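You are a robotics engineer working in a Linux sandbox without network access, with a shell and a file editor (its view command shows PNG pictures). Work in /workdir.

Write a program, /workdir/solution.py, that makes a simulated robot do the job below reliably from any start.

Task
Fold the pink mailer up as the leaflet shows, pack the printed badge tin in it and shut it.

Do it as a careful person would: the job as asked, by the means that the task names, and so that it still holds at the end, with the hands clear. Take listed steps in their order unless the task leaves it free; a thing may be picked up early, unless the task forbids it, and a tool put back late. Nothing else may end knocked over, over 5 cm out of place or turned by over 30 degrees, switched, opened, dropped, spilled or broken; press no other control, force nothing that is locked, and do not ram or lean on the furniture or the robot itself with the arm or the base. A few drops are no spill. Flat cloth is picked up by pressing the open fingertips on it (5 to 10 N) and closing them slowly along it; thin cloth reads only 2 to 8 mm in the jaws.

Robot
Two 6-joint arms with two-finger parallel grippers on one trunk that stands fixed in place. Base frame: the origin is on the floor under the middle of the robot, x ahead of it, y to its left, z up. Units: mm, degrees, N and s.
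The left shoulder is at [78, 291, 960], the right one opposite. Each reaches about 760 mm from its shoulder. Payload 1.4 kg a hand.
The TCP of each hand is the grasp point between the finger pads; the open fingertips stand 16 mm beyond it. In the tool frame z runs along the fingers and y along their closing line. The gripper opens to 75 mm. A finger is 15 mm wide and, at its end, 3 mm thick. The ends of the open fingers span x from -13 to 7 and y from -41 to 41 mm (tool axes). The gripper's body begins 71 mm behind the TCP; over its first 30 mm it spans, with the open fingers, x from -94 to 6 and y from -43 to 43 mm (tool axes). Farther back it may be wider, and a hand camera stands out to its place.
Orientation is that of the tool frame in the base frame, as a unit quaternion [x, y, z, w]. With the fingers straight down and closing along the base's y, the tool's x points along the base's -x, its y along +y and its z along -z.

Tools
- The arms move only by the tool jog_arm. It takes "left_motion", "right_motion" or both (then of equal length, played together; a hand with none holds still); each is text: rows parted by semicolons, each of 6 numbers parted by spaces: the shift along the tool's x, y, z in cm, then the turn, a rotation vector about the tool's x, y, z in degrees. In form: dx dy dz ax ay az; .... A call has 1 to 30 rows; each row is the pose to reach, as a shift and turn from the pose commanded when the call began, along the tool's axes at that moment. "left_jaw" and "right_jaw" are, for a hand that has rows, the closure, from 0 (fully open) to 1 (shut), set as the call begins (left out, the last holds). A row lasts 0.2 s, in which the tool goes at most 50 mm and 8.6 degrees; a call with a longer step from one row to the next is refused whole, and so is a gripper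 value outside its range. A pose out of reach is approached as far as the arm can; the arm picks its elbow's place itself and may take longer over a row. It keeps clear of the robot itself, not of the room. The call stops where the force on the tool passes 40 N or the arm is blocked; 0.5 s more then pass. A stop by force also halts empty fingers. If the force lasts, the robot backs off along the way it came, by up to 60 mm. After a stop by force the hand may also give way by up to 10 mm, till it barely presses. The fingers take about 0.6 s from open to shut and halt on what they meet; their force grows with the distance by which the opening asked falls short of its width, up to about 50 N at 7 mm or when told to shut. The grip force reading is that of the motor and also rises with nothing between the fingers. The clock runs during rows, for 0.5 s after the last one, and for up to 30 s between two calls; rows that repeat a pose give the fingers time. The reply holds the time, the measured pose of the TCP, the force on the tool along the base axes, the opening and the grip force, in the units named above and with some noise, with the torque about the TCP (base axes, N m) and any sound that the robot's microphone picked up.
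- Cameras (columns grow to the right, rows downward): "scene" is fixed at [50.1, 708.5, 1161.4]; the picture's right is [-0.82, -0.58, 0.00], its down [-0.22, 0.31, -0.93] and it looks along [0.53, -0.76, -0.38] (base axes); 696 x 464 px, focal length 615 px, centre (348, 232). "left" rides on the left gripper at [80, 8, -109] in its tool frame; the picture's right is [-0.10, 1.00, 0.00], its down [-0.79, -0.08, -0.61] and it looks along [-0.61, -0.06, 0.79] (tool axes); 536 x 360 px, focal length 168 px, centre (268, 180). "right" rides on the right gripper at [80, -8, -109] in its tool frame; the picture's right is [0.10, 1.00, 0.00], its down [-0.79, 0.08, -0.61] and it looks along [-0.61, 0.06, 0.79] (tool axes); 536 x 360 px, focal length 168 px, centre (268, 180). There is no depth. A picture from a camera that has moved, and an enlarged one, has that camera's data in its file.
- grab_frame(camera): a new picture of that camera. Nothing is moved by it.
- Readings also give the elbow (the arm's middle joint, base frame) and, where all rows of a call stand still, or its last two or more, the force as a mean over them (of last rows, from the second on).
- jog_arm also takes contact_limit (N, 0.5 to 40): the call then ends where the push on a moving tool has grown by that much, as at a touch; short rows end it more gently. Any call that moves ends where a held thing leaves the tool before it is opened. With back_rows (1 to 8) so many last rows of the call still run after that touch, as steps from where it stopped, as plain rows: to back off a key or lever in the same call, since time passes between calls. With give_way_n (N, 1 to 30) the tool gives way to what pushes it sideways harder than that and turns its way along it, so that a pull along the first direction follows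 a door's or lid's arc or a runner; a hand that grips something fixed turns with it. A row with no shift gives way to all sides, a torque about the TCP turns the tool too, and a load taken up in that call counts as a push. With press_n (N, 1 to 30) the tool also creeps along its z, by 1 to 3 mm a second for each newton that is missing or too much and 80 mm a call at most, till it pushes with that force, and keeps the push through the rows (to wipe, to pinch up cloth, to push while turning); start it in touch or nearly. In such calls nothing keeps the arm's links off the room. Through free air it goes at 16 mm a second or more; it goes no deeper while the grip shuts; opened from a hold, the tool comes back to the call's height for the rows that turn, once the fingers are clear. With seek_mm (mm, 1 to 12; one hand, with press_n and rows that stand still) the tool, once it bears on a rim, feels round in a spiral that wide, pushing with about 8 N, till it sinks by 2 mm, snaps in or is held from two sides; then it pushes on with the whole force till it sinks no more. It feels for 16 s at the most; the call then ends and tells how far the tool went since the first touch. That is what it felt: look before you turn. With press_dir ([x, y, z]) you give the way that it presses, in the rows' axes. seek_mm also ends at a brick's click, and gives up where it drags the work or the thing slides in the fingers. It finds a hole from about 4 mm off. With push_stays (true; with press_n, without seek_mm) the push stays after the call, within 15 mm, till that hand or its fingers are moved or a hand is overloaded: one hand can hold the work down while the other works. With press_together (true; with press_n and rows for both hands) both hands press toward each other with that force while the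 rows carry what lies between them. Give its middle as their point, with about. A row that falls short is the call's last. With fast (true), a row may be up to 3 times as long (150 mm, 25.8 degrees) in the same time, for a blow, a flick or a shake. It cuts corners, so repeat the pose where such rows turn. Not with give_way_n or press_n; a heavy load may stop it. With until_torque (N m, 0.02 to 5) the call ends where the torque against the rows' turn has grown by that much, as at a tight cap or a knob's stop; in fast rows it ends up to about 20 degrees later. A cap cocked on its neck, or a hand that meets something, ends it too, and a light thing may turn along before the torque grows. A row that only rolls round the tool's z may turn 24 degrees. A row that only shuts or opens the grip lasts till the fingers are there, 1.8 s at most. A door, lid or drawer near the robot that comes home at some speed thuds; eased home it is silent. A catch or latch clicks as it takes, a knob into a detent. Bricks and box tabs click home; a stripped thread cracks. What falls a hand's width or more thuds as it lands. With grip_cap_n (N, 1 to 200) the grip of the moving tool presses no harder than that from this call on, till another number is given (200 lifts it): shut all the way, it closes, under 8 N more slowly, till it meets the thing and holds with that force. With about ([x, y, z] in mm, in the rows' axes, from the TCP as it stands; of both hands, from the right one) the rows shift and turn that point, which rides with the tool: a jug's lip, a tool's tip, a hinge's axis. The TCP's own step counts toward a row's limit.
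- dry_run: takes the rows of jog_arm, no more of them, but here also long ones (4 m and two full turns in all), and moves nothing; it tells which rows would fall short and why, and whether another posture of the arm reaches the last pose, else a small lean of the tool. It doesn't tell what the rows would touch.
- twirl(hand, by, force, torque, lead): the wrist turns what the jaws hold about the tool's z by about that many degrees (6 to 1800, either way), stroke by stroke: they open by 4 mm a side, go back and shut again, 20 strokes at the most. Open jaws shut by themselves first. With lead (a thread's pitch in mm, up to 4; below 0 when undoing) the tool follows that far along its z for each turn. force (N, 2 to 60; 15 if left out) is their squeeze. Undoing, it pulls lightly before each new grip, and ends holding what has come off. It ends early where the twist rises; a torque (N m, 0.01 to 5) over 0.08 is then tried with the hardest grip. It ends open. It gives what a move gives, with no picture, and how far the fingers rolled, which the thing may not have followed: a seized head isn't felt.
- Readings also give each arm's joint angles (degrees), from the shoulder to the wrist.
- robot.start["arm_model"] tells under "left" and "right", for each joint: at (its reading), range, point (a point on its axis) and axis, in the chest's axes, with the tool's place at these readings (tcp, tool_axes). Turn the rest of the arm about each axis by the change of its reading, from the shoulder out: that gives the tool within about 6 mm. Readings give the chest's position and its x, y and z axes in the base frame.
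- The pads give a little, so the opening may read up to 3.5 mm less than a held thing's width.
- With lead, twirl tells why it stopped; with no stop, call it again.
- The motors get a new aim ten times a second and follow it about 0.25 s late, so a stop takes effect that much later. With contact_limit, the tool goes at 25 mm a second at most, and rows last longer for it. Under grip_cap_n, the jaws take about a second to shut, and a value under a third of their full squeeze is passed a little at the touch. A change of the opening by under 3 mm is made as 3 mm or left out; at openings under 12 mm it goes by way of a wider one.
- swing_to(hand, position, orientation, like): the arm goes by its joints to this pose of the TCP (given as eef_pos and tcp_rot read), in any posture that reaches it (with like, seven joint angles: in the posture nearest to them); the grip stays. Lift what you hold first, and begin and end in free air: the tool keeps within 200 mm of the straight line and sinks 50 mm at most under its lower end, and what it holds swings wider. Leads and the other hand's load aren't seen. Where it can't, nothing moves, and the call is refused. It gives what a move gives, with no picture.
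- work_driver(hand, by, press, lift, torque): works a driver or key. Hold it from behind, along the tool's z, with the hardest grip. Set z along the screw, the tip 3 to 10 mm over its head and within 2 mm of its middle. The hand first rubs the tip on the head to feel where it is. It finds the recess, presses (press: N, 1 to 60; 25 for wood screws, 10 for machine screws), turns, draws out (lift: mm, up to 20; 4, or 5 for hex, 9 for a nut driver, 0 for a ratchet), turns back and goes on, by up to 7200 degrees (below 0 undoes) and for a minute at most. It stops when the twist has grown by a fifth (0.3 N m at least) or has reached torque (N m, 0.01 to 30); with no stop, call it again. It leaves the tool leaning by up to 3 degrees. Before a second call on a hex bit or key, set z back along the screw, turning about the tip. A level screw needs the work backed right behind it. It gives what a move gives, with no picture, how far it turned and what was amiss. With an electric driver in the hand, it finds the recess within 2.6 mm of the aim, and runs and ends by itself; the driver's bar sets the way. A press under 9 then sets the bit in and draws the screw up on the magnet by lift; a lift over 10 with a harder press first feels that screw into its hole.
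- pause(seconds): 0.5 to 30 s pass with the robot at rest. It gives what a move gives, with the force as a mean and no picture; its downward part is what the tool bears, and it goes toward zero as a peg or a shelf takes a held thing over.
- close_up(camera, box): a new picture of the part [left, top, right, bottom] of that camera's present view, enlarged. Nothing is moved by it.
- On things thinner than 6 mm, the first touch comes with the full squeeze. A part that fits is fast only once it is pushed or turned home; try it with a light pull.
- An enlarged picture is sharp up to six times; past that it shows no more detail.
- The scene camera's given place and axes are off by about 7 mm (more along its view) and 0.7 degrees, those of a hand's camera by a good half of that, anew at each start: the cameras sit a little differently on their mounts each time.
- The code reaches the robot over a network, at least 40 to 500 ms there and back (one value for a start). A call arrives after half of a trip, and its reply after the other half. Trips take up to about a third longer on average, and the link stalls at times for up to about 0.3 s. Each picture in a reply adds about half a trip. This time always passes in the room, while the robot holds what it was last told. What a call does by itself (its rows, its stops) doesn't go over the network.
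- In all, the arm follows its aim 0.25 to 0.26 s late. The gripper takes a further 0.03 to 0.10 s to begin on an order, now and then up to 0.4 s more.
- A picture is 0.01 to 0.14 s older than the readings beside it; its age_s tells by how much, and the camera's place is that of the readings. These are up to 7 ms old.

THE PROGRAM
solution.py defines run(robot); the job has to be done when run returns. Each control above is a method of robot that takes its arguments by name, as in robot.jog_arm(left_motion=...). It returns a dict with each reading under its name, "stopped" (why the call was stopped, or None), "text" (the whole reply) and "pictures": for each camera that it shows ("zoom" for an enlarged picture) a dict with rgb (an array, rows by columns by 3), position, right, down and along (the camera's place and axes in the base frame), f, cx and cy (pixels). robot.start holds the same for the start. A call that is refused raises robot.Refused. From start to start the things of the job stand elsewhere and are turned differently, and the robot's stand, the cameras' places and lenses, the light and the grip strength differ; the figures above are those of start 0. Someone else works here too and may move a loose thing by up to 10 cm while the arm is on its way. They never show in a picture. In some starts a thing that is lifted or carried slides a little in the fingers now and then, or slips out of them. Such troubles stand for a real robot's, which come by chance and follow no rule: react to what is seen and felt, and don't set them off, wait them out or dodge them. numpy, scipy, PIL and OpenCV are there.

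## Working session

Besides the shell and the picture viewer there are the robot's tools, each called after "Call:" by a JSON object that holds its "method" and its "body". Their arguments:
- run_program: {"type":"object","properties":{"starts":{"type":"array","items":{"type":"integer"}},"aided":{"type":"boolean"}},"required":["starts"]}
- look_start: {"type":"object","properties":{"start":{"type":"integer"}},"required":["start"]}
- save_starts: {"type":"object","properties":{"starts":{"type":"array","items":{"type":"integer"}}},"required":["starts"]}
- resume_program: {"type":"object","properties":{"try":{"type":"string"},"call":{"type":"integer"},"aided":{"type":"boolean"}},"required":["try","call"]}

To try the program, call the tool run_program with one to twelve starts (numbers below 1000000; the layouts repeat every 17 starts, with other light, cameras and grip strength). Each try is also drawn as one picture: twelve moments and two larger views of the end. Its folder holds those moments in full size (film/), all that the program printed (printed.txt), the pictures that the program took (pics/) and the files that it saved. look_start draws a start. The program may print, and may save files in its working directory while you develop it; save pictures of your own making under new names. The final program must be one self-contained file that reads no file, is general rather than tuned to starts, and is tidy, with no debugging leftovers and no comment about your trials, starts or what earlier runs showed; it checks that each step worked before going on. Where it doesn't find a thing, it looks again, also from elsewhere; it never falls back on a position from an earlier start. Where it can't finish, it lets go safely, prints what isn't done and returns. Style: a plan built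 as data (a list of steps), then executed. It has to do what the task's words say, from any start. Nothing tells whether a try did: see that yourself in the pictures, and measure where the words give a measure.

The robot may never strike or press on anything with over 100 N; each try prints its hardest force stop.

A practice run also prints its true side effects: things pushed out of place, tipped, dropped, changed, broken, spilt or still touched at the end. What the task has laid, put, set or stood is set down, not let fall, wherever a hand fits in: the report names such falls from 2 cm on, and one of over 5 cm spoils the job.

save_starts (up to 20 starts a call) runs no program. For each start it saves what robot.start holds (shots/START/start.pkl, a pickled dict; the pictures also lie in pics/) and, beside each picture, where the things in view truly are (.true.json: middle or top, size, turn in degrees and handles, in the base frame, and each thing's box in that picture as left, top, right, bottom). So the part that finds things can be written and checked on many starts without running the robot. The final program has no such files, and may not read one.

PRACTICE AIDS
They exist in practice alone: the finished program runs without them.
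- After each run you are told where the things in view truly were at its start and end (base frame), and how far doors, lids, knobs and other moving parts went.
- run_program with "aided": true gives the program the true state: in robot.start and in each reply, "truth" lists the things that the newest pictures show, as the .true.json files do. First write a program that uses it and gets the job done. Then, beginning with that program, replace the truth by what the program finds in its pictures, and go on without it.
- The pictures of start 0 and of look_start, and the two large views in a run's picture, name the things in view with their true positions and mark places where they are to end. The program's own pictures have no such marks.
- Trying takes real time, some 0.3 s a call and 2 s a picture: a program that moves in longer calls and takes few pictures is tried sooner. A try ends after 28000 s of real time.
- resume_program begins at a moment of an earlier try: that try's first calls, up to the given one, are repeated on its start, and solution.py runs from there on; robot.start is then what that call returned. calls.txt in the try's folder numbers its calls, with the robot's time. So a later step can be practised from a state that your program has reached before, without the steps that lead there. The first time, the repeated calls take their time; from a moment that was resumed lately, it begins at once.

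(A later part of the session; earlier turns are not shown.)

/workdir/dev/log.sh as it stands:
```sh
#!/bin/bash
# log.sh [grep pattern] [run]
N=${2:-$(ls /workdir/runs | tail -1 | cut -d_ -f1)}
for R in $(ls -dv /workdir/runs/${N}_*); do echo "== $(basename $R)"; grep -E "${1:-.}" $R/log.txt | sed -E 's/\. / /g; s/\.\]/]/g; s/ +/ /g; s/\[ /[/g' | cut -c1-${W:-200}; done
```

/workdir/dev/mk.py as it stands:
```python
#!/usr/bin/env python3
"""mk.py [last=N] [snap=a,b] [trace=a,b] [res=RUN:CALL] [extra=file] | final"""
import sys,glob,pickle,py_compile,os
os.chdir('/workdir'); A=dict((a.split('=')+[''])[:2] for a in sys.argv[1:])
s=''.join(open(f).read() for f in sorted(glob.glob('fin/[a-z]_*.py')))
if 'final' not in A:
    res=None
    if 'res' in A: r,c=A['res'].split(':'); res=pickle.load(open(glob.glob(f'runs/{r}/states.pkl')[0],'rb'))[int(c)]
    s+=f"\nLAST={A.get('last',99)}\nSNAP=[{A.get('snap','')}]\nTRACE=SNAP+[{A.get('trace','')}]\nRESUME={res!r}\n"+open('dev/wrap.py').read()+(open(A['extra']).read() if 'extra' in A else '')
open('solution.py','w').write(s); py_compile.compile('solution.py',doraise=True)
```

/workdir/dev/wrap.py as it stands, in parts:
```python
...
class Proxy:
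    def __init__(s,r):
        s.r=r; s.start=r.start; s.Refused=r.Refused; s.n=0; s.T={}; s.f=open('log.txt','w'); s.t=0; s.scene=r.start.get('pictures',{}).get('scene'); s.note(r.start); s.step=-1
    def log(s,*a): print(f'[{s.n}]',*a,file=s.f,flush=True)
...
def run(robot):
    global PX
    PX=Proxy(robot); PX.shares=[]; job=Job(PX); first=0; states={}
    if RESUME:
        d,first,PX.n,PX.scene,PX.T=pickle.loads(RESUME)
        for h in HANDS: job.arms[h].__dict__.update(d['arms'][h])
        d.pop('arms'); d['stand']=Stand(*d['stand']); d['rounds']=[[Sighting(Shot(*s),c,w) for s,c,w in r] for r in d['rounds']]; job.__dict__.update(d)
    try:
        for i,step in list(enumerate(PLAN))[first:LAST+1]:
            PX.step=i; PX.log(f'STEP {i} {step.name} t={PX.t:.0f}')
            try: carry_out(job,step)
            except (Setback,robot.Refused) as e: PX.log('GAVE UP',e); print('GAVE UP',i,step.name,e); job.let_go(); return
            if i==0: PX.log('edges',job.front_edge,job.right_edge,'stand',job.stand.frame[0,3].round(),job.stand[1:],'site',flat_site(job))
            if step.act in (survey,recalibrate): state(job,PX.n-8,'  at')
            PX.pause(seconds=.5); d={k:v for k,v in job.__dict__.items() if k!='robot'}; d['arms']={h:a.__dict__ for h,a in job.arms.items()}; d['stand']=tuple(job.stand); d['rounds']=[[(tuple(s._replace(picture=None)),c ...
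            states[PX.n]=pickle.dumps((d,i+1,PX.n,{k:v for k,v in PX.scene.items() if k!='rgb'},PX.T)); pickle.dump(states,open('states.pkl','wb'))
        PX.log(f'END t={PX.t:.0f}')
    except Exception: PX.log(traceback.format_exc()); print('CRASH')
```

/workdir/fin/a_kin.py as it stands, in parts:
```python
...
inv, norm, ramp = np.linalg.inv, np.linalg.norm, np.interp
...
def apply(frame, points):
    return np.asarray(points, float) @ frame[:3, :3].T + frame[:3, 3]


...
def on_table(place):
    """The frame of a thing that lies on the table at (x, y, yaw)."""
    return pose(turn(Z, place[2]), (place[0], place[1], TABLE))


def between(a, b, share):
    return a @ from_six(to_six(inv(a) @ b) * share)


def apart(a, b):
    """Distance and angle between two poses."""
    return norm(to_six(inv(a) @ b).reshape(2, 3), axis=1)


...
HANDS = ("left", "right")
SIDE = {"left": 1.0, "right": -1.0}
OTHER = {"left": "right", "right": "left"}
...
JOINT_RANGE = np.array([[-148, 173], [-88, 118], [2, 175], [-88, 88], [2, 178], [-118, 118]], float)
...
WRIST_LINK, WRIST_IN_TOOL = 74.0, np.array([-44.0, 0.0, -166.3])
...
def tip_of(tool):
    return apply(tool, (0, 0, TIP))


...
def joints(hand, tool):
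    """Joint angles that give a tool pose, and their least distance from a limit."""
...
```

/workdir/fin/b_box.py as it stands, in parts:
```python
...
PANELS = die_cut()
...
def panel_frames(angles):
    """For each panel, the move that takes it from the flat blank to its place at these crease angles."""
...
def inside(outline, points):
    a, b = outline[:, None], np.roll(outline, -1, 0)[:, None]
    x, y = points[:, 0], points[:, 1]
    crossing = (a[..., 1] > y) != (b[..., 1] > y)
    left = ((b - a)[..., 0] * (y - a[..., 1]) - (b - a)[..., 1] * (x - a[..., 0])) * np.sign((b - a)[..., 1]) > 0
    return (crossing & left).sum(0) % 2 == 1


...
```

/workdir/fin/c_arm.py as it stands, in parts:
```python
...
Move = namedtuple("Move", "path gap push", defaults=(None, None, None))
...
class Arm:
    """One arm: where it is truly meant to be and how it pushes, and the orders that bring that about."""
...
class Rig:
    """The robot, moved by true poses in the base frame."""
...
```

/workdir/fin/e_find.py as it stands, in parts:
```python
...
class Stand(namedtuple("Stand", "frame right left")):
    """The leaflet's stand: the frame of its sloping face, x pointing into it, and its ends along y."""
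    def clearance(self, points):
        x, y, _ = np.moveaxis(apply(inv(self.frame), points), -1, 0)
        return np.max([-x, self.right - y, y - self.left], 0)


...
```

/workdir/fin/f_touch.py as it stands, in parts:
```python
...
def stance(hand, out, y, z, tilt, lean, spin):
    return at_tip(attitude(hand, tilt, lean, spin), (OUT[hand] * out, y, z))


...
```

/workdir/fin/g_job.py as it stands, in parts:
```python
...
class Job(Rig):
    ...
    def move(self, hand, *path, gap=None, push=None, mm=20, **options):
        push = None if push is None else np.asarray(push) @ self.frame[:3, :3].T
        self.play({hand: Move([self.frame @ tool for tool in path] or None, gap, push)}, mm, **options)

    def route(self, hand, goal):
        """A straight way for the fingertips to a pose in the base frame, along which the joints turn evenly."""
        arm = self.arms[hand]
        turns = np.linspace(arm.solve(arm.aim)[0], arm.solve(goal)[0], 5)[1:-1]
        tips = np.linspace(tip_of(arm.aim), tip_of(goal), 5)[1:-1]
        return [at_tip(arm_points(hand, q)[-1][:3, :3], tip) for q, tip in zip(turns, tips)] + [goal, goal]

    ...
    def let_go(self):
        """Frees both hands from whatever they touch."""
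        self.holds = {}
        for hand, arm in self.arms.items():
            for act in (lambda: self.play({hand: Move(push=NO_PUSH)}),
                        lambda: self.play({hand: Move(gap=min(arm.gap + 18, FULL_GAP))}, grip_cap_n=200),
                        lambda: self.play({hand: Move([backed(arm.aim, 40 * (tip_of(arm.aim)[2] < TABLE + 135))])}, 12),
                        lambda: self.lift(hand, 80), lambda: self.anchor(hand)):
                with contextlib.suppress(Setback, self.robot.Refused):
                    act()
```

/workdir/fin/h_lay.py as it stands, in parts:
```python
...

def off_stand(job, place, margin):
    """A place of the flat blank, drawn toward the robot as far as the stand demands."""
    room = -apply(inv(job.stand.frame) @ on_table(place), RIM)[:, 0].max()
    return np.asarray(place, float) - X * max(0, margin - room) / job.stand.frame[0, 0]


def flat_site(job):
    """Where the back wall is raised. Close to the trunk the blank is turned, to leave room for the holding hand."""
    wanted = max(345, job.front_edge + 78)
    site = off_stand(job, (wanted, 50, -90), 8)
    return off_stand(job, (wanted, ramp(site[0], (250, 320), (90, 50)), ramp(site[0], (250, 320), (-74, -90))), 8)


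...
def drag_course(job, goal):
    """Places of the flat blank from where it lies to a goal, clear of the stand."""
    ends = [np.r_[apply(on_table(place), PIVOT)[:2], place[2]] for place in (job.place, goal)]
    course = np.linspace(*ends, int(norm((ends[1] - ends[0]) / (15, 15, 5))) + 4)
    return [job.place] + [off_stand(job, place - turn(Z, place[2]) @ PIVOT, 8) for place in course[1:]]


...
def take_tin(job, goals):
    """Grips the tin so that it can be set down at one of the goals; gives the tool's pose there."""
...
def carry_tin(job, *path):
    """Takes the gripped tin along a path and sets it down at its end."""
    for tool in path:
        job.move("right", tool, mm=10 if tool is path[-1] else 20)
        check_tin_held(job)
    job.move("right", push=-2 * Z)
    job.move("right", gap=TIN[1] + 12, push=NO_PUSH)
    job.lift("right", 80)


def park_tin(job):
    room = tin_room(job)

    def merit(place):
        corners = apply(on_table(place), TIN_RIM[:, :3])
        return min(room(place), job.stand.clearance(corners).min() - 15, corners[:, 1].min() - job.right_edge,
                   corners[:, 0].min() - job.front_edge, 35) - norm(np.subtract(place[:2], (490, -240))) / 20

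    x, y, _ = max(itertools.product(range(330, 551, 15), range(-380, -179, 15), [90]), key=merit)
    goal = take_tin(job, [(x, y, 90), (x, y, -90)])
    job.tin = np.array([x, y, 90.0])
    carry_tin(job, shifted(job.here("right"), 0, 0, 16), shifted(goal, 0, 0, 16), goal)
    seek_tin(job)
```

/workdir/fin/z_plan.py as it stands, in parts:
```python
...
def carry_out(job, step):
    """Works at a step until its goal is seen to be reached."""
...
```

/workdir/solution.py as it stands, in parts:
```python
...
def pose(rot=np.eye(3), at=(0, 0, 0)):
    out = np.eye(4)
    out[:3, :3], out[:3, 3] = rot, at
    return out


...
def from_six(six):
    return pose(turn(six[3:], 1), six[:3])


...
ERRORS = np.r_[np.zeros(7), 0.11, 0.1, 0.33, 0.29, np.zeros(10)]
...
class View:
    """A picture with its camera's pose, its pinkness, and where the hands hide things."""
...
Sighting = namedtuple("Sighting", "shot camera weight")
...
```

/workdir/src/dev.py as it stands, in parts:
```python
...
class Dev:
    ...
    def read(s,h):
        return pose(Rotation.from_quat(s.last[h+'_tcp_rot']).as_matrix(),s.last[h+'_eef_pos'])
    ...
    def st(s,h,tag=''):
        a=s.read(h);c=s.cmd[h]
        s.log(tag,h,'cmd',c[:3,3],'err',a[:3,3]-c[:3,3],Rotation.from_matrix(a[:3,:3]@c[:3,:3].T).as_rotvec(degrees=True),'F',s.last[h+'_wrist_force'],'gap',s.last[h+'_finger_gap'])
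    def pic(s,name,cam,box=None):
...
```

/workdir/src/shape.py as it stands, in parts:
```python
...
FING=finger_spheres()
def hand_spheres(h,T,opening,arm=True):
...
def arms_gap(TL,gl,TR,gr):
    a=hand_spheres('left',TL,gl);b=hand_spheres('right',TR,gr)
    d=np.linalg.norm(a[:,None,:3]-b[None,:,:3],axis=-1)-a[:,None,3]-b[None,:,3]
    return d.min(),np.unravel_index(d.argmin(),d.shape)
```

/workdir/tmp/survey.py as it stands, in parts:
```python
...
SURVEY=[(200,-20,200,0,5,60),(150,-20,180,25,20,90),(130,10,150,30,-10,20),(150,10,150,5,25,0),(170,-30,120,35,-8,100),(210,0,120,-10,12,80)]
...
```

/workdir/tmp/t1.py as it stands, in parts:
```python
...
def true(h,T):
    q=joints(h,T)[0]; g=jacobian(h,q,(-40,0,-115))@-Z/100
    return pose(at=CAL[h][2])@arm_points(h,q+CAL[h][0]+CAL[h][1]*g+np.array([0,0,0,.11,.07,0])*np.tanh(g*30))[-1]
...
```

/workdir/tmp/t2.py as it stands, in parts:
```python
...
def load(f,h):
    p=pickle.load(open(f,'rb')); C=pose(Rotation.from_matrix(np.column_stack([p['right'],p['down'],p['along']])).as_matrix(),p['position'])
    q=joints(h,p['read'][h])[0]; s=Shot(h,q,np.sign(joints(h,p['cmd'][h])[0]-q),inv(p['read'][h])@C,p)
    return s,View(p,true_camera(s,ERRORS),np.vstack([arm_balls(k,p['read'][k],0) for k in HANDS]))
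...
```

```bash
cd /workdir && cat > dev/fake.py <<'EOF'
"""fake.py layouts first last [show] : ideal dry run"""
import sys,glob,pickle
exec(''.join(open(f).read() for f in sorted(glob.glob('fin/[a-z]_*.py'))))
exec(open('src/shape.py').read())
np.set_printoptions(precision=0,suppress=True,linewidth=200)
NF=len(FING)*2
def nm(i): return ('tip' if FING[i%len(FING),2]>5 else 'fing') if i<NF else 'rail' if i<NF+42 else 'mot' if i<NF+46 else 'cam' if i<NF+55 else 'arm'
def card_gap(S,ang):
    out={}
    for k,F in panel_frames(ang).items():
        p=apply(inv(F),S[:,:3]); o=PANELS[k][3]; a=o[:,None];e=np.roll(o,-1,0)[:,None]-a
        t=np.clip(((p[:,:2]-a)*e).sum(-1)/(e*e).sum(-1),0,1); d2=np.linalg.norm(p[:,:2]-a-t[...,None]*e,axis=-1).min(0)*~inside(o,p)
        out[k]=np.hypot(d2,p[:,2]-1.4)-1.4-S[:,3]
    return out
class R0:
    start={h+k:v for h in HANDS for k,v in (('_tcp_rot',[0,1,0,0]),('_eef_pos',[380,70+SIDE[h]*210,880]),('_finger_gap',0))}; Refused=KeyError
LIM={'jm':6,'trunk':0,'tab':8,'arms':28,'stand':8}
def play(job,moves,mm=20,**kw):
    fr=sys._getframe(1); free=mm>=20
    while fr.f_code.co_name in ('move','travel','lift','sweep','<lambda>'): fr=fr.f_back
    for h,m in moves.items():
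        arm=job.arms[h]; w={}; hit={}; Ts=[]
        if m.gap is not None: arm.gap=m.gap if m.gap!=50 else 54
        for T in m.path or []:
            k=int(max(apart(arm.aim,T)/(10,8)))+1; Ts+=[between(arm.aim,T,(j+1)/k) for j in range(k)]; arm.aim=T
        def lo(k,v,x=''):
            if k not in w or v<w[k][0]: w[k]=(v,x)
        for i,T in enumerate(Ts if job.show else []):
            q,mg=joints(h,T); lo('jm',mg,'q%d'%np.minimum(q-JOINT_RANGE[:,0],JOINT_RANGE[:,1]-q).argmin()); S=hand_spheres(h,T,arm.gap)
            hub,cam,tip=apply(T,[WRIST_IN_TOOL,(88,0,-120),(0,0,16)]); lo('trunk',hub[0]-ramp(abs(hub[1]),(120,200),(255,205)),'hub'); lo('trunk',cam[0]-185,'cam'); lo('trunk',tip[0]-195,'tip')
            up=S[:,2]-S[:,3]-740; up[[j for j in range(NF) if FING[j%len(FING),2]>-15]]=99; lo('tab',up.min(),nm(up.argmin()))
            c=job.stand.clearance(S[:,:3])-S[:,3]; lo('stand',c.min(),nm(c.argmin()))
            if len(moves)==1 or i==len(Ts)-1 and h=='right':
                A={h:(T,arm.gap),OTHER[h]:(job.arms[OTHER[h]].aim,job.arms[OTHER[h]].gap)}; g=arms_gap(*A['left'],*A['right']); lo('arms',g[0],nm(g[1][0])+'/'+nm(g[1][1]))
            S[:,:3]=apply(inv(job.frame),S[:,:3])
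            if free:
                for k,dd in card_gap(S,job.angles).items():
                    for j in np.where(dd<6)[0]: v=hit.setdefault(k+':'+nm(j),[99,i,i]); v[0]=min(v[0],dd[j]); v[2]=i
        bad=' '.join(f'{k}={v:.0f}{x}' for k,(v,x) in w.items() if v<LIM[k])
        if bad or hit: print('     ',f'{fr.f_code.co_name}+{fr.f_lineno-fr.f_code.co_firstlineno}',h[0],len(Ts),bad,'|',' '.join(f'{k}={v[0]:.0f}@{v[1]}-{v[2]}' for k,v in hit.items()))
Rig.play=play; Rig.anchor=lambda *a:None; Rig.shoot=Rig.view=lambda *a:None; Arm.tool=property(lambda s:getattr(s,'aim',s.reading))
fit_mailer=lambda v,p,a,*x:(p,a,1); find_tin=lambda *a,**k:job.tin
def calibrate(job,bench):
    for v in SURVEY: job.play({h:Move(job.route(h,on_table(bench)@stance(h,*v)),0) for h in HANDS},40)
_drag=drag
def drag(job,hand,tool,gap,course,*a):
    if job.show: print('   drag',hand,tip_of(tool)[:2],course[0],course[-1])
    _drag(job,hand,tool,gap,course,*a)
L=pickle.load(open('dev/layouts.pkl','rb'))
def make(i):
    job=Job(R0); job.place,job.tin,st,job.front_edge,job.right_edge=L[i]; job.stand=Stand(*st); return job
if __name__=='__main__':
  for i in (L if sys.argv[1]=='all' else map(int,sys.argv[1].split(','))):
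    job=make(i); print('==',i,flat_site(job),job.tin)
    for n,step in list(enumerate(PLAN))[1:int(sys.argv[3])+1]:
        job.show=n>=int(sys.argv[2]); t=job.tin
        if job.show and len(sys.argv)>4: print(' ',n,step.name)
        try: carry_out(job,step)
        except Setback as e: print('FAIL',n,e); break
        if t is not job.tin and job.show: print('   tin',job.tin)
EOF
time python3 dev/fake.py all 1 3 | sed -E 's/\. / /g; s/\.\]/]/g; s/ +/ /g'
```

```text
== 0 [367 50 -90] [ 502 -181 51]
 tin [ 540 -245 90]
 drag left [-104 172] [457 81 -43] [367 50 -90]
== 1 [324 50 -90] [356 -15 -26]
 tin [ 540 -245 90]
 drag left [-120 0] [370 334 -60] [327 109 -84]
 drag left [-120 0] [327 109 -84] [324 50 -90]
== 2 [323 50 -90] [ 322 -163 -21]
 tin [ 540 -275 90]
 drag right [120 0] [303 64 16] [308 44 -64]
 drag right [120 0] [308 44 -64] [323 50 -90]
== 3 [366 50 -90] [ 504 -158 76]
 tin [ 540 -245 90]
 drag left [104 172] [468 53 45] [390 27 -40]
 drag right [120 0] [390 27 -40] [366 50 -90]
== 4 [249 90 -74] [ 357 -169 -4]
 tin [ 540 -245 90]
 drag left [104 172] [366 228 35] [276 116 -42]
 drag right [120 0] [276 116 -42] [249 90 -74]
== 5 [322 50 -90] [411 -37 -76]
 carry_tin+3 r 25 jm=-60q5 | 
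 tin [ 540 -245 90]
 drag left [-120 0] [353 270 -94] [322 50 -90]
== 6 [368 50 -90] [ 486 -181 -65]
 carry_tin+3 r 20 jm=-60q5 | 
 tin [ 540 -245 90]
 drag left [-120 0] [458 121 -94] [368 50 -90]
== 7 [345 50 -90] [ 435 -211 -63]
 carry_tin+3 r 20 jm=-57q5 | 
 tin [ 540 -245 90]
 drag right [120 0] [399 138 -98] [345 50 -90]
== 8 [345 50 -90] [ 408 -211 65]
 tin [ 540 -245 90]
 drag left [-120 0] [381 111 -54] [345 50 -90]
== 9 [365 50 -90] [509 -40 -32]
 tin [ 540 -245 90]
 drag left [-120 0] [ 461 214 -100] [365 50 -90]
== 11 [367 50 -90] [ 526 -116 -58]
 tin [ 540 -245 90]
 drag left [104 172] [484 285 61] [415 131 -17]
 drag left [-104 172] [415 131 -17] [367 50 -90]
== 12 [345 50 -90] [ 446 -114 -42]
 tin [ 540 -245 90]
 drag right [120 0] [ 405 109 -116] [345 50 -90]
real	0m17.045s
user	0m17.061s
sys	0m0.070s
```

```bash
cd /workdir && python3 - <<'EOF'
p='/workdir/fin/h_lay.py'; s=open(p).read()
s=s.replace("job.front_edge, 35) - norm","job.front_edge, 26) - norm")
s=s.replace("goal = take_tin(job, [(x, y, 90), (x, y, -90)])","goal = take_tin(job, [(x, y, math.copysign(90, s * job.tin[2])) for s in (1, -1)])")
s=s.replace('''        job.move("right", tool, mm=10 if tool is path[-1] else 20)
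''','''        job.play({"right": Move(job.route("right", job.frame @ tool))})
''')
open(p,'w').write(s)
EOF
python3 dev/fake.py all 1 1 | sed -E 's/\. / /g; s/\.\]/]/g; s/ +/ /g' | tr '\n' ' '; dev/mk.py
```

```text
== 0 [367 50 -90] [ 502 -181 51]  tin [ 540 -245 90] == 1 [324 50 -90] [356 -15 -26]  tin [ 525 -245 90] == 2 [323 50 -90] [ 322 -163 -21]  tin [ 525 -245 90] == 3 [366 50 -90] [ 504 -158 76]  tin [ 540 -245 90] == 4 [249 90 -74] [ 357 -169 -4]  tin [ 525 -245 90] == 5 [322 50 -90] [411 -37 -76]  tin [ 525 -245 90] == 6 [368 50 -90] [ 486 -181 -65]  tin [ 540 -245 90] == 7 [345 50 -90] [ 435 -211 -63]  tin [ 525 -245 90] == 8 [345 50 -90] [ 408 -211 65]  tin [ 525 -245 90] == 9 [365 50 -90] [509 -40 -32]  tin [ 525 -245 90] == 11 [367 50 -90] [ 526 -116 -58]  tin [ 540 -245 90] == 12 [345 50 -90] [ 446 -114 -42]  tin [ 525 -245 90] 
```

Call:
{"method": "run_program", "body": {"starts": [0,2,4,11], "aided": true}}

```text
start 0: the program ran to its end; ended at 25 s after 21 calls; force stops 0; side effects: none; picture: runs/049_start0/film.png
truly, at the start (base frame, mm): pink mailer middle [453.0, 84.0, 741.0], turned -43.0 degrees; printed badge tin middle [498.0, -179.0, 752.0], turned 51.0 degrees; pink mailer inside top [455.0, 87.0, 743.0], turned -43.0 degrees; pink mailer left front ear middle [313.0, 102.0, 741.0], turned to -0.0 degrees (shut 90.0, open 0.0); pink mailer left wall top middle [343.0, 186.0, 741.0], turned to 0.0 degrees (shut 90.0, open 0.0); pink mailer left inner wall middle [321.0, 206.0, 741.0], turned to 0.0 degrees (shut 90.0, open 0.0); pink mailer left outer wall middle [365.0, 166.0, 741.0], turned to -0.0 degrees (shut 90.0, open 0.0); pink mailer left back ear middle [424.0, 222.0, 741.0], turned to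 0.0 degrees (shut 90.0, open 0.0); pink mailer front wall middle [396.0, 23.0, 741.0], turned to 0.0 degrees (shut 90.0, open 0.0); pink mailer back wall middle [509.0, 145.0, 741.0], turned to -0.0 degrees (shut 90.0, open 0.0); pink mailer left lid wing middle [491.0, 274.0, 741.0], turned to 0.0 degrees (shut 90.0, open 0.0); pink mailer lid middle [564.0, 205.0, 741.0], turned to -0.0 degrees (shut 90.0, open 0.0); pink mailer right front ear middle [481.0, -54.0, 741.0], turned to -0.0 degrees (shut 90.0, open 0.0); pink mailer right outer wall middle [541.0, 2.0, 741.0], turned to -0.0 degrees (shut 90.0, open 0.0); pink mailer right back ear middle [592.0, 66.0, 741.0], turned to 0.0 degrees (shut 90.0, open 0.0); pink mailer right wall top middle [563.0, -18.0, 741.0], turned to 0.0 degrees (shut 90.0, open 0.0)
truly, at the end (base frame, mm): pink mailer middle [453.0, 84.0, 741.0], turned -43.0 degrees; printed badge tin middle [498.0, -179.0, 752.0], turned 51.0 degrees; pink mailer inside top [455.0, 87.0, 743.0], turned -43.0 degrees; pink mailer left back ear middle [424.0, 222.0, 741.0], turned to 0.0 degrees (shut 90.0, open 0.0); pink mailer left inner wall middle [321.0, 206.0, 741.0], turned to 0.0 degrees (shut 90.0, open 0.0); pink mailer left wall top middle [343.0, 186.0, 741.0], turned to 0.0 degrees (shut 90.0, open 0.0); pink mailer left outer wall middle [365.0, 166.0, 741.0], turned to -0.0 degrees (shut 90.0, open 0.0); pink mailer left lid wing middle [491.0, 274.0, 741.0], turned to 0.0 degrees (shut 90.0, open 0.0); pink mailer right front ear middle [481.0, -54.0, 741.0], turned to -0.0 degrees (shut 90.0, open 0.0); pink mailer front wall middle [396.0, 23.0, 741.0], turned to 0.0 degrees (shut 90.0, open 0.0); pink mailer left front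 ear middle [313.0, 102.0, 741.0], turned to -0.0 degrees (shut 90.0, open 0.0); pink mailer back wall middle [509.0, 145.0, 741.0], turned to -0.0 degrees (shut 90.0, open 0.0); pink mailer lid middle [564.0, 205.0, 741.0], turned to -0.0 degrees (shut 90.0, open 0.0); pink mailer right outer wall middle [541.0, 2.0, 741.0], turned to -0.0 degrees (shut 90.0, open 0.0); pink mailer right wall top middle [563.0, -18.0, 741.0], turned to 0.0 degrees (shut 90.0, open 0.0); pink mailer right inner wall middle [584.0, -38.0, 741.0], turned to 0.0 degrees (shut 90.0, open 0.0)
truly, parts that move: pink mailer left front ear turns from 90 (shut) to 0 (open) degrees: -0 at the start, -0 to -0 on the way, -0 at the end; pink mailer left wall top turns from 90 (shut) to 0 (open) degrees: 0 at the start, 0 to 0 on the way, 0 at the end; pink mailer left inner wall turns from 90 (shut) to 0 (open) degrees: 0 at the start, 0 to 0 on the way, 0 at the end; pink mailer left outer wall turns from 90 (shut) to 0 (open) degrees: -0 at the start, -0 to -0 on the way, -0 at the end; pink mailer left back ear turns from 90 (shut) to 0 (open) degrees: 0 at the start, 0 to 0 on the way, 0 at the end; pink mailer front wall turns from 90 (shut) to 0 (open) degrees: 0 at the start, 0 to 0 on the way, 0 at the end; pink mailer back wall turns from 90 (shut) to 0 (open) degrees: -0 at the start, -0 to -0 on the way, -0 at the end; pink mailer left lid wing turns from 90 (shut) to 0 (open) degrees: 0 at the start, 0 to 0 on the way, 0 at the end
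CRASH

start 2: the program ran to its end; ended at 24 s after 21 calls; force stops 0; side effects: none; picture: runs/049_start2/film.png
truly, at the start (base frame, mm): pink mailer middle [308.0, 65.0, 741.0], turned 16.0 degrees; printed badge tin middle [326.0, -163.0, 752.0], turned 158.0 degrees; pink mailer inside top [306.0, 69.0, 743.0], turned 16.0 degrees; pink mailer right back ear middle [395.0, 176.0, 741.0], turned to 0.0 degrees (shut 90.0, open 0.0); pink mailer back wall middle [285.0, 145.0, 741.0], turned to -0.0 degrees (shut 90.0, open 0.0); pink mailer right lid wing middle [359.0, 252.0, 741.0], turned to 0.0 degrees (shut 90.0, open 0.0); pink mailer right outer wall middle [423.0, 99.0, 741.0], turned to -0.0 degrees (shut 90.0, open 0.0); pink mailer right wall top middle [452.0, 107.0, 741.0], turned to 0.0 degrees (shut 90.0, open 0.0); pink mailer lid middle [262.0, 223.0, 741.0], turned to -0.0 degrees (shut 90.0, open 0.0); pink mailer right inner wall middle [480.0, 115.0, 741.0], turned to 0.0 degrees (shut 90.0, open 0.0); pink mailer right front ear middle [440.0, 19.0, 741.0], turned to -0.0 degrees (shut 90.0, open 0.0); pink mailer front wall middle [331.0, -14.0, 741.0], turned to 0.0 degrees (shut 90.0, open 0.0); pink mailer tuck flap middle [240.0, 298.0, 741.0], turned to -0.0 degrees (shut 90.0, open 0.0); pink mailer left back ear middle [175.0, 112.0, 741.0], turned to 0.0 degrees (shut 90.0, open 0.0); pink mailer left lid wing middle [164.0, 196.0, 741.0], turned to 0.0 degrees (shut 90.0, open 0.0); pink mailer left outer wall middle [192.0, 32.0, 741.0], turned to -0.0 degrees (shut 90.0, open 0.0)
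truly, at the end (base frame, mm): pink mailer middle [308.0, 65.0, 741.0], turned 16.0 degrees; printed badge tin middle [326.0, -163.0, 752.0], turned 158.0 degrees; pink mailer inside top [306.0, 69.0, 743.0], turned 16.0 degrees; pink mailer right lid wing middle [359.0, 252.0, 741.0], turned to 0.0 degrees (shut 90.0, open 0.0); pink mailer right back ear middle [395.0, 176.0, 741.0], turned to 0.0 degrees (shut 90.0, open 0.0); pink mailer lid middle [262.0, 223.0, 741.0], turned to -0.0 degrees (shut 90.0, open 0.0); pink mailer tuck flap middle [240.0, 298.0, 741.0], turned to -0.0 degrees (shut 90.0, open 0.0); pink mailer front wall middle [331.0, -14.0, 741.0], turned to 0.0 degrees (shut 90.0, open 0.0); pink mailer back wall middle [285.0, 145.0, 741.0], turned to -0.0 degrees (shut 90.0, open 0.0); pink mailer right front ear middle [440.0, 19.0, 741.0], turned to -0.0 degrees (shut 90.0, open 0.0); pink mailer left front ear middle [220.0, -45.0, 741.0], turned to -0.0 degrees (shut 90.0, open 0.0); pink mailer right outer wall middle [423.0, 99.0, 741.0], turned to -0.0 degrees (shut 90.0, open 0.0); pink mailer right wall top middle [452.0, 107.0, 741.0], turned to 0.0 degrees (shut 90.0, open 0.0); pink mailer right inner wall middle [480.0, 115.0, 741.0], turned to 0.0 degrees (shut 90.0, open 0.0); pink mailer left lid wing middle [164.0, 196.0, 741.0], turned to 0.0 degrees (shut 90.0, open 0.0); pink mailer left outer wall middle [192.0, 32.0, 741.0], turned to -0.0 degrees (shut 90.0, open 0.0)
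truly, parts that move: pink mailer right back ear turns from 90 (shut) to 0 (open) degrees: 0 at the start, 0 to 0 on the way, 0 at the end; pink mailer back wall turns from 90 (shut) to 0 (open) degrees: -0 at the start, -0 to -0 on the way, -0 at the end; pink mailer right lid wing turns from 90 (shut) to 0 (open) degrees: 0 at the start, 0 to 0 on the way, 0 at the end; pink mailer right outer wall turns from 90 (shut) to 0 (open) degrees: -0 at the start, -0 to -0 on the way, -0 at the end; pink mailer right wall top turns from 90 (shut) to 0 (open) degrees: 0 at the start, 0 to 0 on the way, 0 at the end; pink mailer lid turns from 90 (shut) to 0 (open) degrees: -0 at the start, -0 to -0 on the way, -0 at the end; pink mailer right inner wall turns from 90 (shut) to 0 (open) degrees: 0 at the start, 0 to 0 on the way, 0 at the end; pink mailer right front ear turns from 90 (shut) to 0 (open) degrees: -0 at the start, -0 to -0 on the way, -0 at the end
CRASH

start 4: the program ran to its end; ended at 24 s after 21 calls; force stops 0; side effects: none; picture: runs/049_start4/film.png
truly, at the start (base frame, mm): pink mailer middle [369.0, 231.0, 741.0], turned 35.0 degrees; printed badge tin middle [361.0, -168.0, 752.0], turned 177.0 degrees; pink mailer inside top [366.0, 234.0, 743.0], turned 35.0 degrees; pink mailer left front ear middle [321.0, 98.0, 741.0], turned to -0.0 degrees (shut 90.0, open 0.0); pink mailer back wall middle [321.0, 299.0, 741.0], turned to -0.0 degrees (shut 90.0, open 0.0); pink mailer left inner wall middle [222.0, 128.0, 741.0], turned to 0.0 degrees (shut 90.0, open 0.0); pink mailer left back ear middle [228.0, 232.0, 741.0], turned to 0.0 degrees (shut 90.0, open 0.0); pink mailer left outer wall middle [270.0,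 162.0, 741.0], turned to -0.0 degrees (shut 90.0, open 0.0); pink mailer left wall top middle [246.0, 145.0, 741.0], turned to 0.0 degrees (shut 90.0, open 0.0); pink mailer lid middle [275.0, 366.0, 741.0], turned to -0.0 degrees (shut 90.0, open 0.0); pink mailer front wall middle [416.0, 163.0, 741.0], turned to 0.0 degrees (shut 90.0, open 0.0); pink mailer right back ear middle [416.0, 363.0, 741.0], turned to 0.0 degrees (shut 90.0, open 0.0); pink mailer left lid wing middle [191.0, 309.0, 741.0], turned to 0.0 degrees (shut 90.0, open 0.0); pink mailer right outer wall middle [467.0, 299.0, 741.0], turned to -0.0 degrees (shut 90.0, open 0.0); pink mailer right lid wing middle [357.0, 424.0, 741.0], turned to 0.0 degrees (shut 90.0, open 0.0); pink mailer right wall top middle [492.0, 316.0, 741.0], turned to 0.0 degrees (shut 90.0, open 0.0)
truly, at the end (base frame, mm): pink mailer middle [369.0, 231.0, 741.0], turned 35.0 degrees; printed badge tin middle [361.0, -168.0, 752.0], turned 177.0 degrees; pink mailer inside top [366.0, 234.0, 743.0], turned 35.0 degrees; pink mailer back wall middle [321.0, 299.0, 741.0], turned to -0.0 degrees (shut 90.0, open 0.0); pink mailer right back ear middle [416.0, 363.0, 741.0], turned to 0.0 degrees (shut 90.0, open 0.0); pink mailer right outer wall middle [467.0, 299.0, 741.0], turned to -0.0 degrees (shut 90.0, open 0.0); pink mailer front wall middle [416.0, 163.0, 741.0], turned to 0.0 degrees (shut 90.0, open 0.0); pink mailer right wall top middle [492.0, 316.0, 741.0], turned to 0.0 degrees (shut 90.0, open 0.0); pink mailer lid middle [275.0, 366.0, 741.0], turned to -0.0 degrees (shut 90.0, open 0.0); pink mailer left back ear middle [228.0, 232.0, 741.0], turned to 0.0 degrees (shut 90.0, open 0.0); pink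 mailer right front ear middle [509.0, 229.0, 741.0], turned to -0.0 degrees (shut 90.0, open 0.0); pink mailer left outer wall middle [270.0, 162.0, 741.0], turned to -0.0 degrees (shut 90.0, open 0.0); pink mailer right lid wing middle [357.0, 424.0, 741.0], turned to 0.0 degrees (shut 90.0, open 0.0); pink mailer right inner wall middle [516.0, 333.0, 741.0], turned to 0.0 degrees (shut 90.0, open 0.0); pink mailer left wall top middle [246.0, 145.0, 741.0], turned to 0.0 degrees (shut 90.0, open 0.0); pink mailer left lid wing middle [191.0, 309.0, 741.0], turned to 0.0 degrees (shut 90.0, open 0.0)
truly, parts that move: pink mailer left front ear turns from 90 (shut) to 0 (open) degrees: -0 at the start, -0 to -0 on the way, -0 at the end; pink mailer back wall turns from 90 (shut) to 0 (open) degrees: -0 at the start, -0 to -0 on the way, -0 at the end; pink mailer left inner wall turns from 90 (shut) to 0 (open) degrees: 0 at the start, 0 to 0 on the way, 0 at the end; pink mailer left back ear turns from 90 (shut) to 0 (open) degrees: 0 at the start, 0 to 0 on the way, 0 at the end; pink mailer left outer wall turns from 90 (shut) to 0 (open) degrees: -0 at the start, -0 to -0 on the way, -0 at the end; pink mailer left wall top turns from 90 (shut) to 0 (open) degrees: 0 at the start, 0 to 0 on the way, 0 at the end; pink mailer lid turns from 90 (shut) to 0 (open) degrees: -0 at the start, -0 to -0 on the way, -0 at the end; pink mailer front wall turns from 90 (shut) to 0 (open) degrees: 0 at the start, 0 to 0 on the way, 0 at the end
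CRASH

start 11: the program ran to its end; ended at 26 s after 21 calls; force stops 0; side effects: none; picture: runs/049_start11/film.png
truly, at the start (base frame, mm): pink mailer middle [480.0, 286.0, 741.0], turned 61.0 degrees; printed badge tin middle [523.0, -117.0, 752.0], turned -58.0 degrees; pink mailer inside top [477.0, 288.0, 743.0], turned 61.0 degrees; pink mailer tuck flap middle [268.0, 403.0, 741.0], turned to -0.0 degrees (shut 90.0, open 0.0); pink mailer right lid wing middle [384.0, 455.0, 741.0], turned to 0.0 degrees (shut 90.0, open 0.0); pink mailer lid middle [336.0, 366.0, 741.0], turned to -0.0 degrees (shut 90.0, open 0.0); pink mailer right back ear middle [464.0, 426.0, 741.0], turned to 0.0 degrees (shut 90.0, open 0.0); small yellow t-shirt middle [447.0, 858.0, 775.0], its own corners (two of the hem, then the upper outer ends) [[369.0, 851.0, 745.0], [441.0, 861.0, 745.0], [498.0, 757.0, 745.0], [393.0, 933.0, 745.0]], the middle of its top edge [532.0, 834.0, 749.0], 21% lying open; pink mailer back wall middle [407.0, 326.0, 741.0], turned to -0.0 degrees (shut 90.0, open 0.0); pink mailer left lid wing middle [286.0, 278.0, 741.0], turned to 0.0 degrees (shut 90.0, open 0.0); pink mailer right wall top middle [553.0, 417.0, 741.0], turned to 0.0 degrees (shut 90.0, open 0.0); pink mailer right inner wall middle [567.0, 443.0, 741.0], turned to 0.0 degrees (shut 90.0, open 0.0); pink mailer right outer wall middle [538.0, 391.0, 741.0], turned to -0.0 degrees (shut 90.0, open 0.0); shirt tote middle [552.0, 845.0, 770.0], turned -90.0 degrees; pink mailer left back ear middle [353.0, 225.0, 741.0], turned to 0.0 degrees (shut 90.0, open 0.0)
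truly, at the end (base frame, mm): pink mailer middle [480.0, 286.0, 741.0], turned 61.0 degrees; printed badge tin middle [523.0, -117.0, 752.0], turned -58.0 degrees; pink mailer inside top [477.0, 288.0, 743.0], turned 61.0 degrees; pink mailer left back ear middle [353.0, 225.0, 741.0], turned to 0.0 degrees (shut 90.0, open 0.0); pink mailer back wall middle [407.0, 326.0, 741.0], turned to -0.0 degrees (shut 90.0, open 0.0); pink mailer left lid wing middle [286.0, 278.0, 741.0], turned to 0.0 degrees (shut 90.0, open 0.0); pink mailer lid middle [336.0, 366.0, 741.0], turned to -0.0 degrees (shut 90.0, open 0.0); pink mailer left outer wall middle [422.0, 181.0, 741.0], turned to -0.0 degrees (shut 90.0, open 0.0); pink mailer left wall top middle [408.0, 155.0, 741.0], turned to 0.0 degrees (shut 90.0, open 0.0); pink mailer left inner wall middle [394.0, 129.0, 741.0], turned to 0.0 degrees (shut 90.0, open 0.0); pink mailer tuck flap middle [268.0, 403.0, 741.0], turned to -0.0 degrees (shut 90.0, open 0.0); pink mailer right back ear middle [464.0, 426.0, 741.0], turned to 0.0 degrees (shut 90.0, open 0.0); pink mailer right lid wing middle [384.0, 455.0, 741.0], turned to 0.0 degrees (shut 90.0, open 0.0); pink mailer left front ear middle [496.0, 146.0, 741.0], turned to -0.0 degrees (shut 90.0, open 0.0); pink mailer front wall middle [553.0, 246.0, 741.0], turned to 0.0 degrees (shut 90.0, open 0.0); pink mailer right outer wall middle [538.0, 391.0, 741.0], turned to -0.0 degrees (shut 90.0, open 0.0)
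truly, parts that move: pink mailer tuck flap turns from 90 (shut) to 0 (open) degrees: -0 at the start, -0 to -0 on the way, -0 at the end; pink mailer right lid wing turns from 90 (shut) to 0 (open) degrees: 0 at the start, 0 to 0 on the way, 0 at the end; pink mailer lid turns from 90 (shut) to 0 (open) degrees: -0 at the start, -0 to -0 on the way, -0 at the end; pink mailer right back ear turns from 90 (shut) to 0 (open) degrees: 0 at the start, 0 to 0 on the way, 0 at the end; pink mailer back wall turns from 90 (shut) to 0 (open) degrees: -0 at the start, -0 to -0 on the way, -0 at the end; pink mailer left lid wing turns from 90 (shut) to 0 (open) degrees: 0 at the start, 0 to 0 on the way, 0 at the end; pink mailer right wall top turns from 90 (shut) to 0 (open) degrees: 0 at the start, 0 to 0 on the way, 0 at the end; pink mailer right inner wall turns from 90 (shut) to 0 (open) degrees: 0 at the start, 0 to 0 on the way, 0 at the end
CRASH
```

```bash
cd /workdir && dev/log.sh
```

```text
== 049_start0
[0] STEP 0 find the mailer, the tin and the leaflet t=0
[21] calib [12] misfit 0.52
[21] tin [502 -180 51] ([498.0, -179.0, 752.0], 51.0)
[21] edges 291.61081506404474 -412.4985396287629 stand 721.0 (np.int64(-126), np.int64(334)) site [370 50 -90]
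[21] Traceback (most recent call last):
 File "solution.py", line 1241, in run
 if step.act in (survey,recalibrate): state(job,PX.n-8,' at')
 ~~~~~^^^^^^^^^^^^^^^^^^^
 File "solution.py", line 1191, in state
 P.log(tag,job.place,'' if pl is None else 'err %s'%(job.place-pl),f"TILT {m['tilt']}" if m.get('tilt') else '',' '.join(f"{short(k)}={v:.0f}"+(f"({ang[k]:.0f})" if k in ang and abs(ang[k]-v)>2.5 else
 ~~~~~~~~^^^^^^^^^^^^^^^^^^^^^^^^^^^^^^^^^^^^^^^^^^^^^^^^^^^^^^^^^^^^^^^^^^^^^^^^^^^^^^^^^^^^^^^^^^^^^^^^^^^^^^^^^^^^^^^^^^^^^^^^^^^^^^^^^^^^^^^^^^^^^^^^^^^^^^^^^^^^^^^^^^^^^^^
 File "solution.py", line 1191, in <genexpr>
 P.log(tag,job.place,'' if pl is None else 'err %s'%(job.place-pl),f"TILT {m['tilt']}" if m.get('tilt') else '',' '.join(f"{short(k)}={v:.0f}"+(f"({ang[k]:.0f})" if k in ang and abs(ang[k]-v)>2.5 else
 ^^^^^^^
AttributeError: 'function' object has no attribute 'get'
== 049_start2
[0] STEP 0 find the mailer, the tin and the leaflet t=0
[21] calib [12] misfit 0.81
[21] tin [322 -163 -21] ([326.0, -163.0, 752.0], 158.0)
[21] edges 131.96169954343054 -421.7838270810887 stand 600.0 (np.int64(-166), np.int64(286)) site [321 50 -90]
[21] Traceback (most recent call last):
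 File "solution.py", line 1241, in run
 if step.act in (survey,recalibrate): state(job,PX.n-8,' at')
 ~~~~~^^^^^^^^^^^^^^^^^^^
 File "solution.py", line 1191, in state
 P.log(tag,job.place,'' if pl is None else 'err %s'%(job.place-pl),f"TILT {m['tilt']}" if m.get('tilt') else '',' '.join(f"{short(k)}={v:.0f}"+(f"({ang[k]:.0f})" if k in ang and abs(ang[k]-v)>2.5 else
 ~~~~~~~~^^^^^^^^^^^^^^^^^^^^^^^^^^^^^^^^^^^^^^^^^^^^^^^^^^^^^^^^^^^^^^^^^^^^^^^^^^^^^^^^^^^^^^^^^^^^^^^^^^^^^^^^^^^^^^^^^^^^^^^^^^^^^^^^^^^^^^^^^^^^^^^^^^^^^^^^^^^^^^^^^^^^^^^
 File "solution.py", line 1191, in <genexpr>
 P.log(tag,job.place,'' if pl is None else 'err %s'%(job.place-pl),f"TILT {m['tilt']}" if m.get('tilt') else '',' '.join(f"{short(k)}={v:.0f}"+(f"({ang[k]:.0f})" if k in ang and abs(ang[k]-v)>2.5 else
 ^^^^^^^
AttributeError: 'function' object has no attribute 'get'
== 049_start4
[0] STEP 0 find the mailer, the tin and the leaflet t=0
[21] calib [11] misfit 0.74
[21] tin [357 -169 -3] ([361.0, -168.0, 752.0], 177.0)
[21] edges 135.54129407372363 -421.5417976506104 stand 502.0 (np.int64(10), np.int64(470)) site [240 90 -74]
[21] Traceback (most recent call last):
 File "solution.py", line 1241, in run
 if step.act in (survey,recalibrate): state(job,PX.n-8,' at')
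 ~~~~~^^^^^^^^^^^^^^^^^^^
 File "solution.py", line 1191, in state
 P.log(tag,job.place,'' if pl is None else 'err %s'%(job.place-pl),f"TILT {m['tilt']}" if m.get('tilt') else '',' '.join(f"{short(k)}={v:.0f}"+(f"({ang[k]:.0f})" if k in ang and abs(ang[k]-v)>2.5 else
 ~~~~~~~~^^^^^^^^^^^^^^^^^^^^^^^^^^^^^^^^^^^^^^^^^^^^^^^^^^^^^^^^^^^^^^^^^^^^^^^^^^^^^^^^^^^^^^^^^^^^^^^^^^^^^^^^^^^^^^^^^^^^^^^^^^^^^^^^^^^^^^^^^^^^^^^^^^^^^^^^^^^^^^^^^^^^^^^
 File "solution.py", line 1191, in <genexpr>
 P.log(tag,job.place,'' if pl is None else 'err %s'%(job.place-pl),f"TILT {m['tilt']}" if m.get('tilt') else '',' '.join(f"{short(k)}={v:.0f}"+(f"({ang[k]:.0f})" if k in ang and abs(ang[k]-v)>2.5 else
 ^^^^^^^
AttributeError: 'function' object has no attribute 'get'
== 049_start11
[0] STEP 0 find the mailer, the tin and the leaflet t=0
[21] calib [11] misfit 0.76
[21] tin [525 -116 -58] ([523.0, -117.0, 752.0], -58.0)
[21] edges 289.2783786510388 -345.27414896164134 stand 681.0 (np.int64(154), np.int64(622)) site [367 50 -90]
[21] Traceback (most recent call last):
 File "solution.py", line 1241, in run
 if step.act in (survey,recalibrate): state(job,PX.n-8,' at')
 ~~~~~^^^^^^^^^^^^^^^^^^^
 File "solution.py", line 1191, in state
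 P.log(tag,job.place,'' if pl is None else 'err %s'%(job.place-pl),f"TILT {m['tilt']}" if m.get('tilt') else '',' '.join(f"{short(k)}={v:.0f}"+(f"({ang[k]:.0f})" if k in ang and abs(ang[k]-v)>2.5 else
 ~~~~~~~~^^^^^^^^^^^^^^^^^^^^^^^^^^^^^^^^^^^^^^^^^^^^^^^^^^^^^^^^^^^^^^^^^^^^^^^^^^^^^^^^^^^^^^^^^^^^^^^^^^^^^^^^^^^^^^^^^^^^^^^^^^^^^^^^^^^^^^^^^^^^^^^^^^^^^^^^^^^^^^^^^^^^^^^
 File "solution.py", line 1191, in <genexpr>
 P.log(tag,job.place,'' if pl is None else 'err %s'%(job.place-pl),f"TILT {m['tilt']}" if m.get('tilt') else '',' '.join(f"{short(k)}={v:.0f}"+(f"({ang[k]:.0f})" if k in ang and abs(ang[k]-v)>2.5 else
 ^^^^^^^
AttributeError: 'function' object has no attribute 'get'
```

```bash
cd /workdir && sed -i 's/s.note(r.start); s.step=-1/s.note(r.start); s.step=-1; s.old={}; s.olds={}; s.where=""/' dev/wrap.py && sed -i 's/PX.log(traceback.format_exc())/PX.log("CRASH",[l[:110] for l in traceback.format_exc().splitlines() if "^^" not in l][-5:])/; s/job.front_edge,job.right_edge,.stand.,job.stand.frame\[0,3\].round(),job.stand\[1:\]/np.r_[job.front_edge,job.right_edge,job.stand.frame[0,3]]/' dev/wrap.py && python3 - <<'EOF'
p='/workdir/fin/h_lay.py'; s=open(p).read()
s=s.replace("def off_stand(job, place, margin):","def off_stand(job, place):").replace("max(0, margin - room)","max(0, 3 - room)").replace("-90), 8)","-90))").replace("-90))), 8)","-90))))").replace("PIVOT, 8)","PIVOT)")
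open(p,'w').write(s)
EOF
cat > dev/mock.py <<'EOF'
"""runs solution.py against an ideal robot with the low-level vision stubbed"""
import os,sys,pickle
src=open('/workdir/solution.py').read(); L=pickle.load(open('/workdir/dev/layouts.pkl','rb')); S=pickle.load(open('/workdir/shots/0/start.pkl','rb'))
import json; TR=json.load(open('/workdir/shots/0/pics/000_scene.true.json'))['things']
os.makedirs('/tmp/mock',exist_ok=True); os.chdir('/tmp/mock'); os.system('rm -f /tmp/mock/*')
a,_,b=src.partition('\nLAST='); exec(compile(a,'solution','exec'))
P0,T0,ST,EX,EY=L[int(sys.argv[1]) if len(sys.argv)>1 else 0]; J=[]
_ji=Job.__init__
def ji(s,r): _ji(s,r); J.append(s)
Job.__init__=ji
def vinit(s,p,c,b): s.camera=c
View.__init__=vinit
find_blank=lambda v:P0 if J[0].place is None else J[0].place; sight_blank=lambda s,v,p:Sighting(s,None,None); fit_errors=lambda r,p:({h:ERRORS for h in HANDS},p,.5)
find_stand=lambda *a:Stand(*ST); find_tin=lambda *a,**k:T0 if J[0].tin is None else J[0].tin; find_table_edge=lambda v,a,*r:(EX,EY)[a]; fit_mailer=lambda v,p,a,*r,**k:(np.array(p,float),dict(a),1.)
class R:
    start=S
    class Refused(Exception): pass
    T={h:pose(Rotation.from_quat(S[h+'_tcp_rot']).as_matrix(),S[h+'_eef_pos']) for h in HANDS}; G={h:75 for h in HANDS}; t=0; n=0
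    def rep(s,**k):
        s.n+=1; r={'text':'','stopped':None,'t':s.t,**k}
        for h in HANDS: r.update({h+'_eef_pos':s.T[h][:3,3],h+'_tcp_rot':Rotation.from_matrix(s.T[h][:3,:3]).as_quat(),h+'_finger_gap':s.G[h],h+'_wrist_force':[0,0,0]})
        return r
    def jog_arm(s,**k):
        for h in HANDS:
            if h+'_jaw' in k: g=75*(1-k[h+'_jaw']); assert 0<=k[h+'_jaw']<=1; s.G[h]=54 if abs(g-50)<.1 else max(g,2)
            if h+'_motion' in k: rows=k[h+'_motion'].split(';'); s.T[h]=s.T[h]@from_six(np.array(rows[-1].split(),float)*[10,10,10,1,1,1])
        s.t+=.2*len(rows)+.8; return s.rep(text='heard: click, click' if k.get('grip_cap_n',200)<20 else '')
    def swing_to(s,**k): return s.rep()
    pause=swing_to
    def grab_frame(s,camera): return s.rep(pictures={camera:S['pictures'][camera]},truth=TR)
    def close_up(s,**k): return s.rep(pictures={'zoom':S['pictures']['scene']},truth=TR)
if b: exec(compile('LAST='+b,'wrap','exec')); _d=pickle.dump; pickle.dump=lambda o,f:pickle.dumps(o)
r=R(); run(r); print('mock ok t=%.0f calls=%d'%(r.t,r.n))
if b: os.system("grep -E 'CRASH|SETBACK|GAVE' log.txt | head -5 | cut -c1-700")
EOF
dev/mk.py snap=2 && python3 dev/mock.py && dev/mk.py
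```

```text
mock ok t=80 calls=73
```

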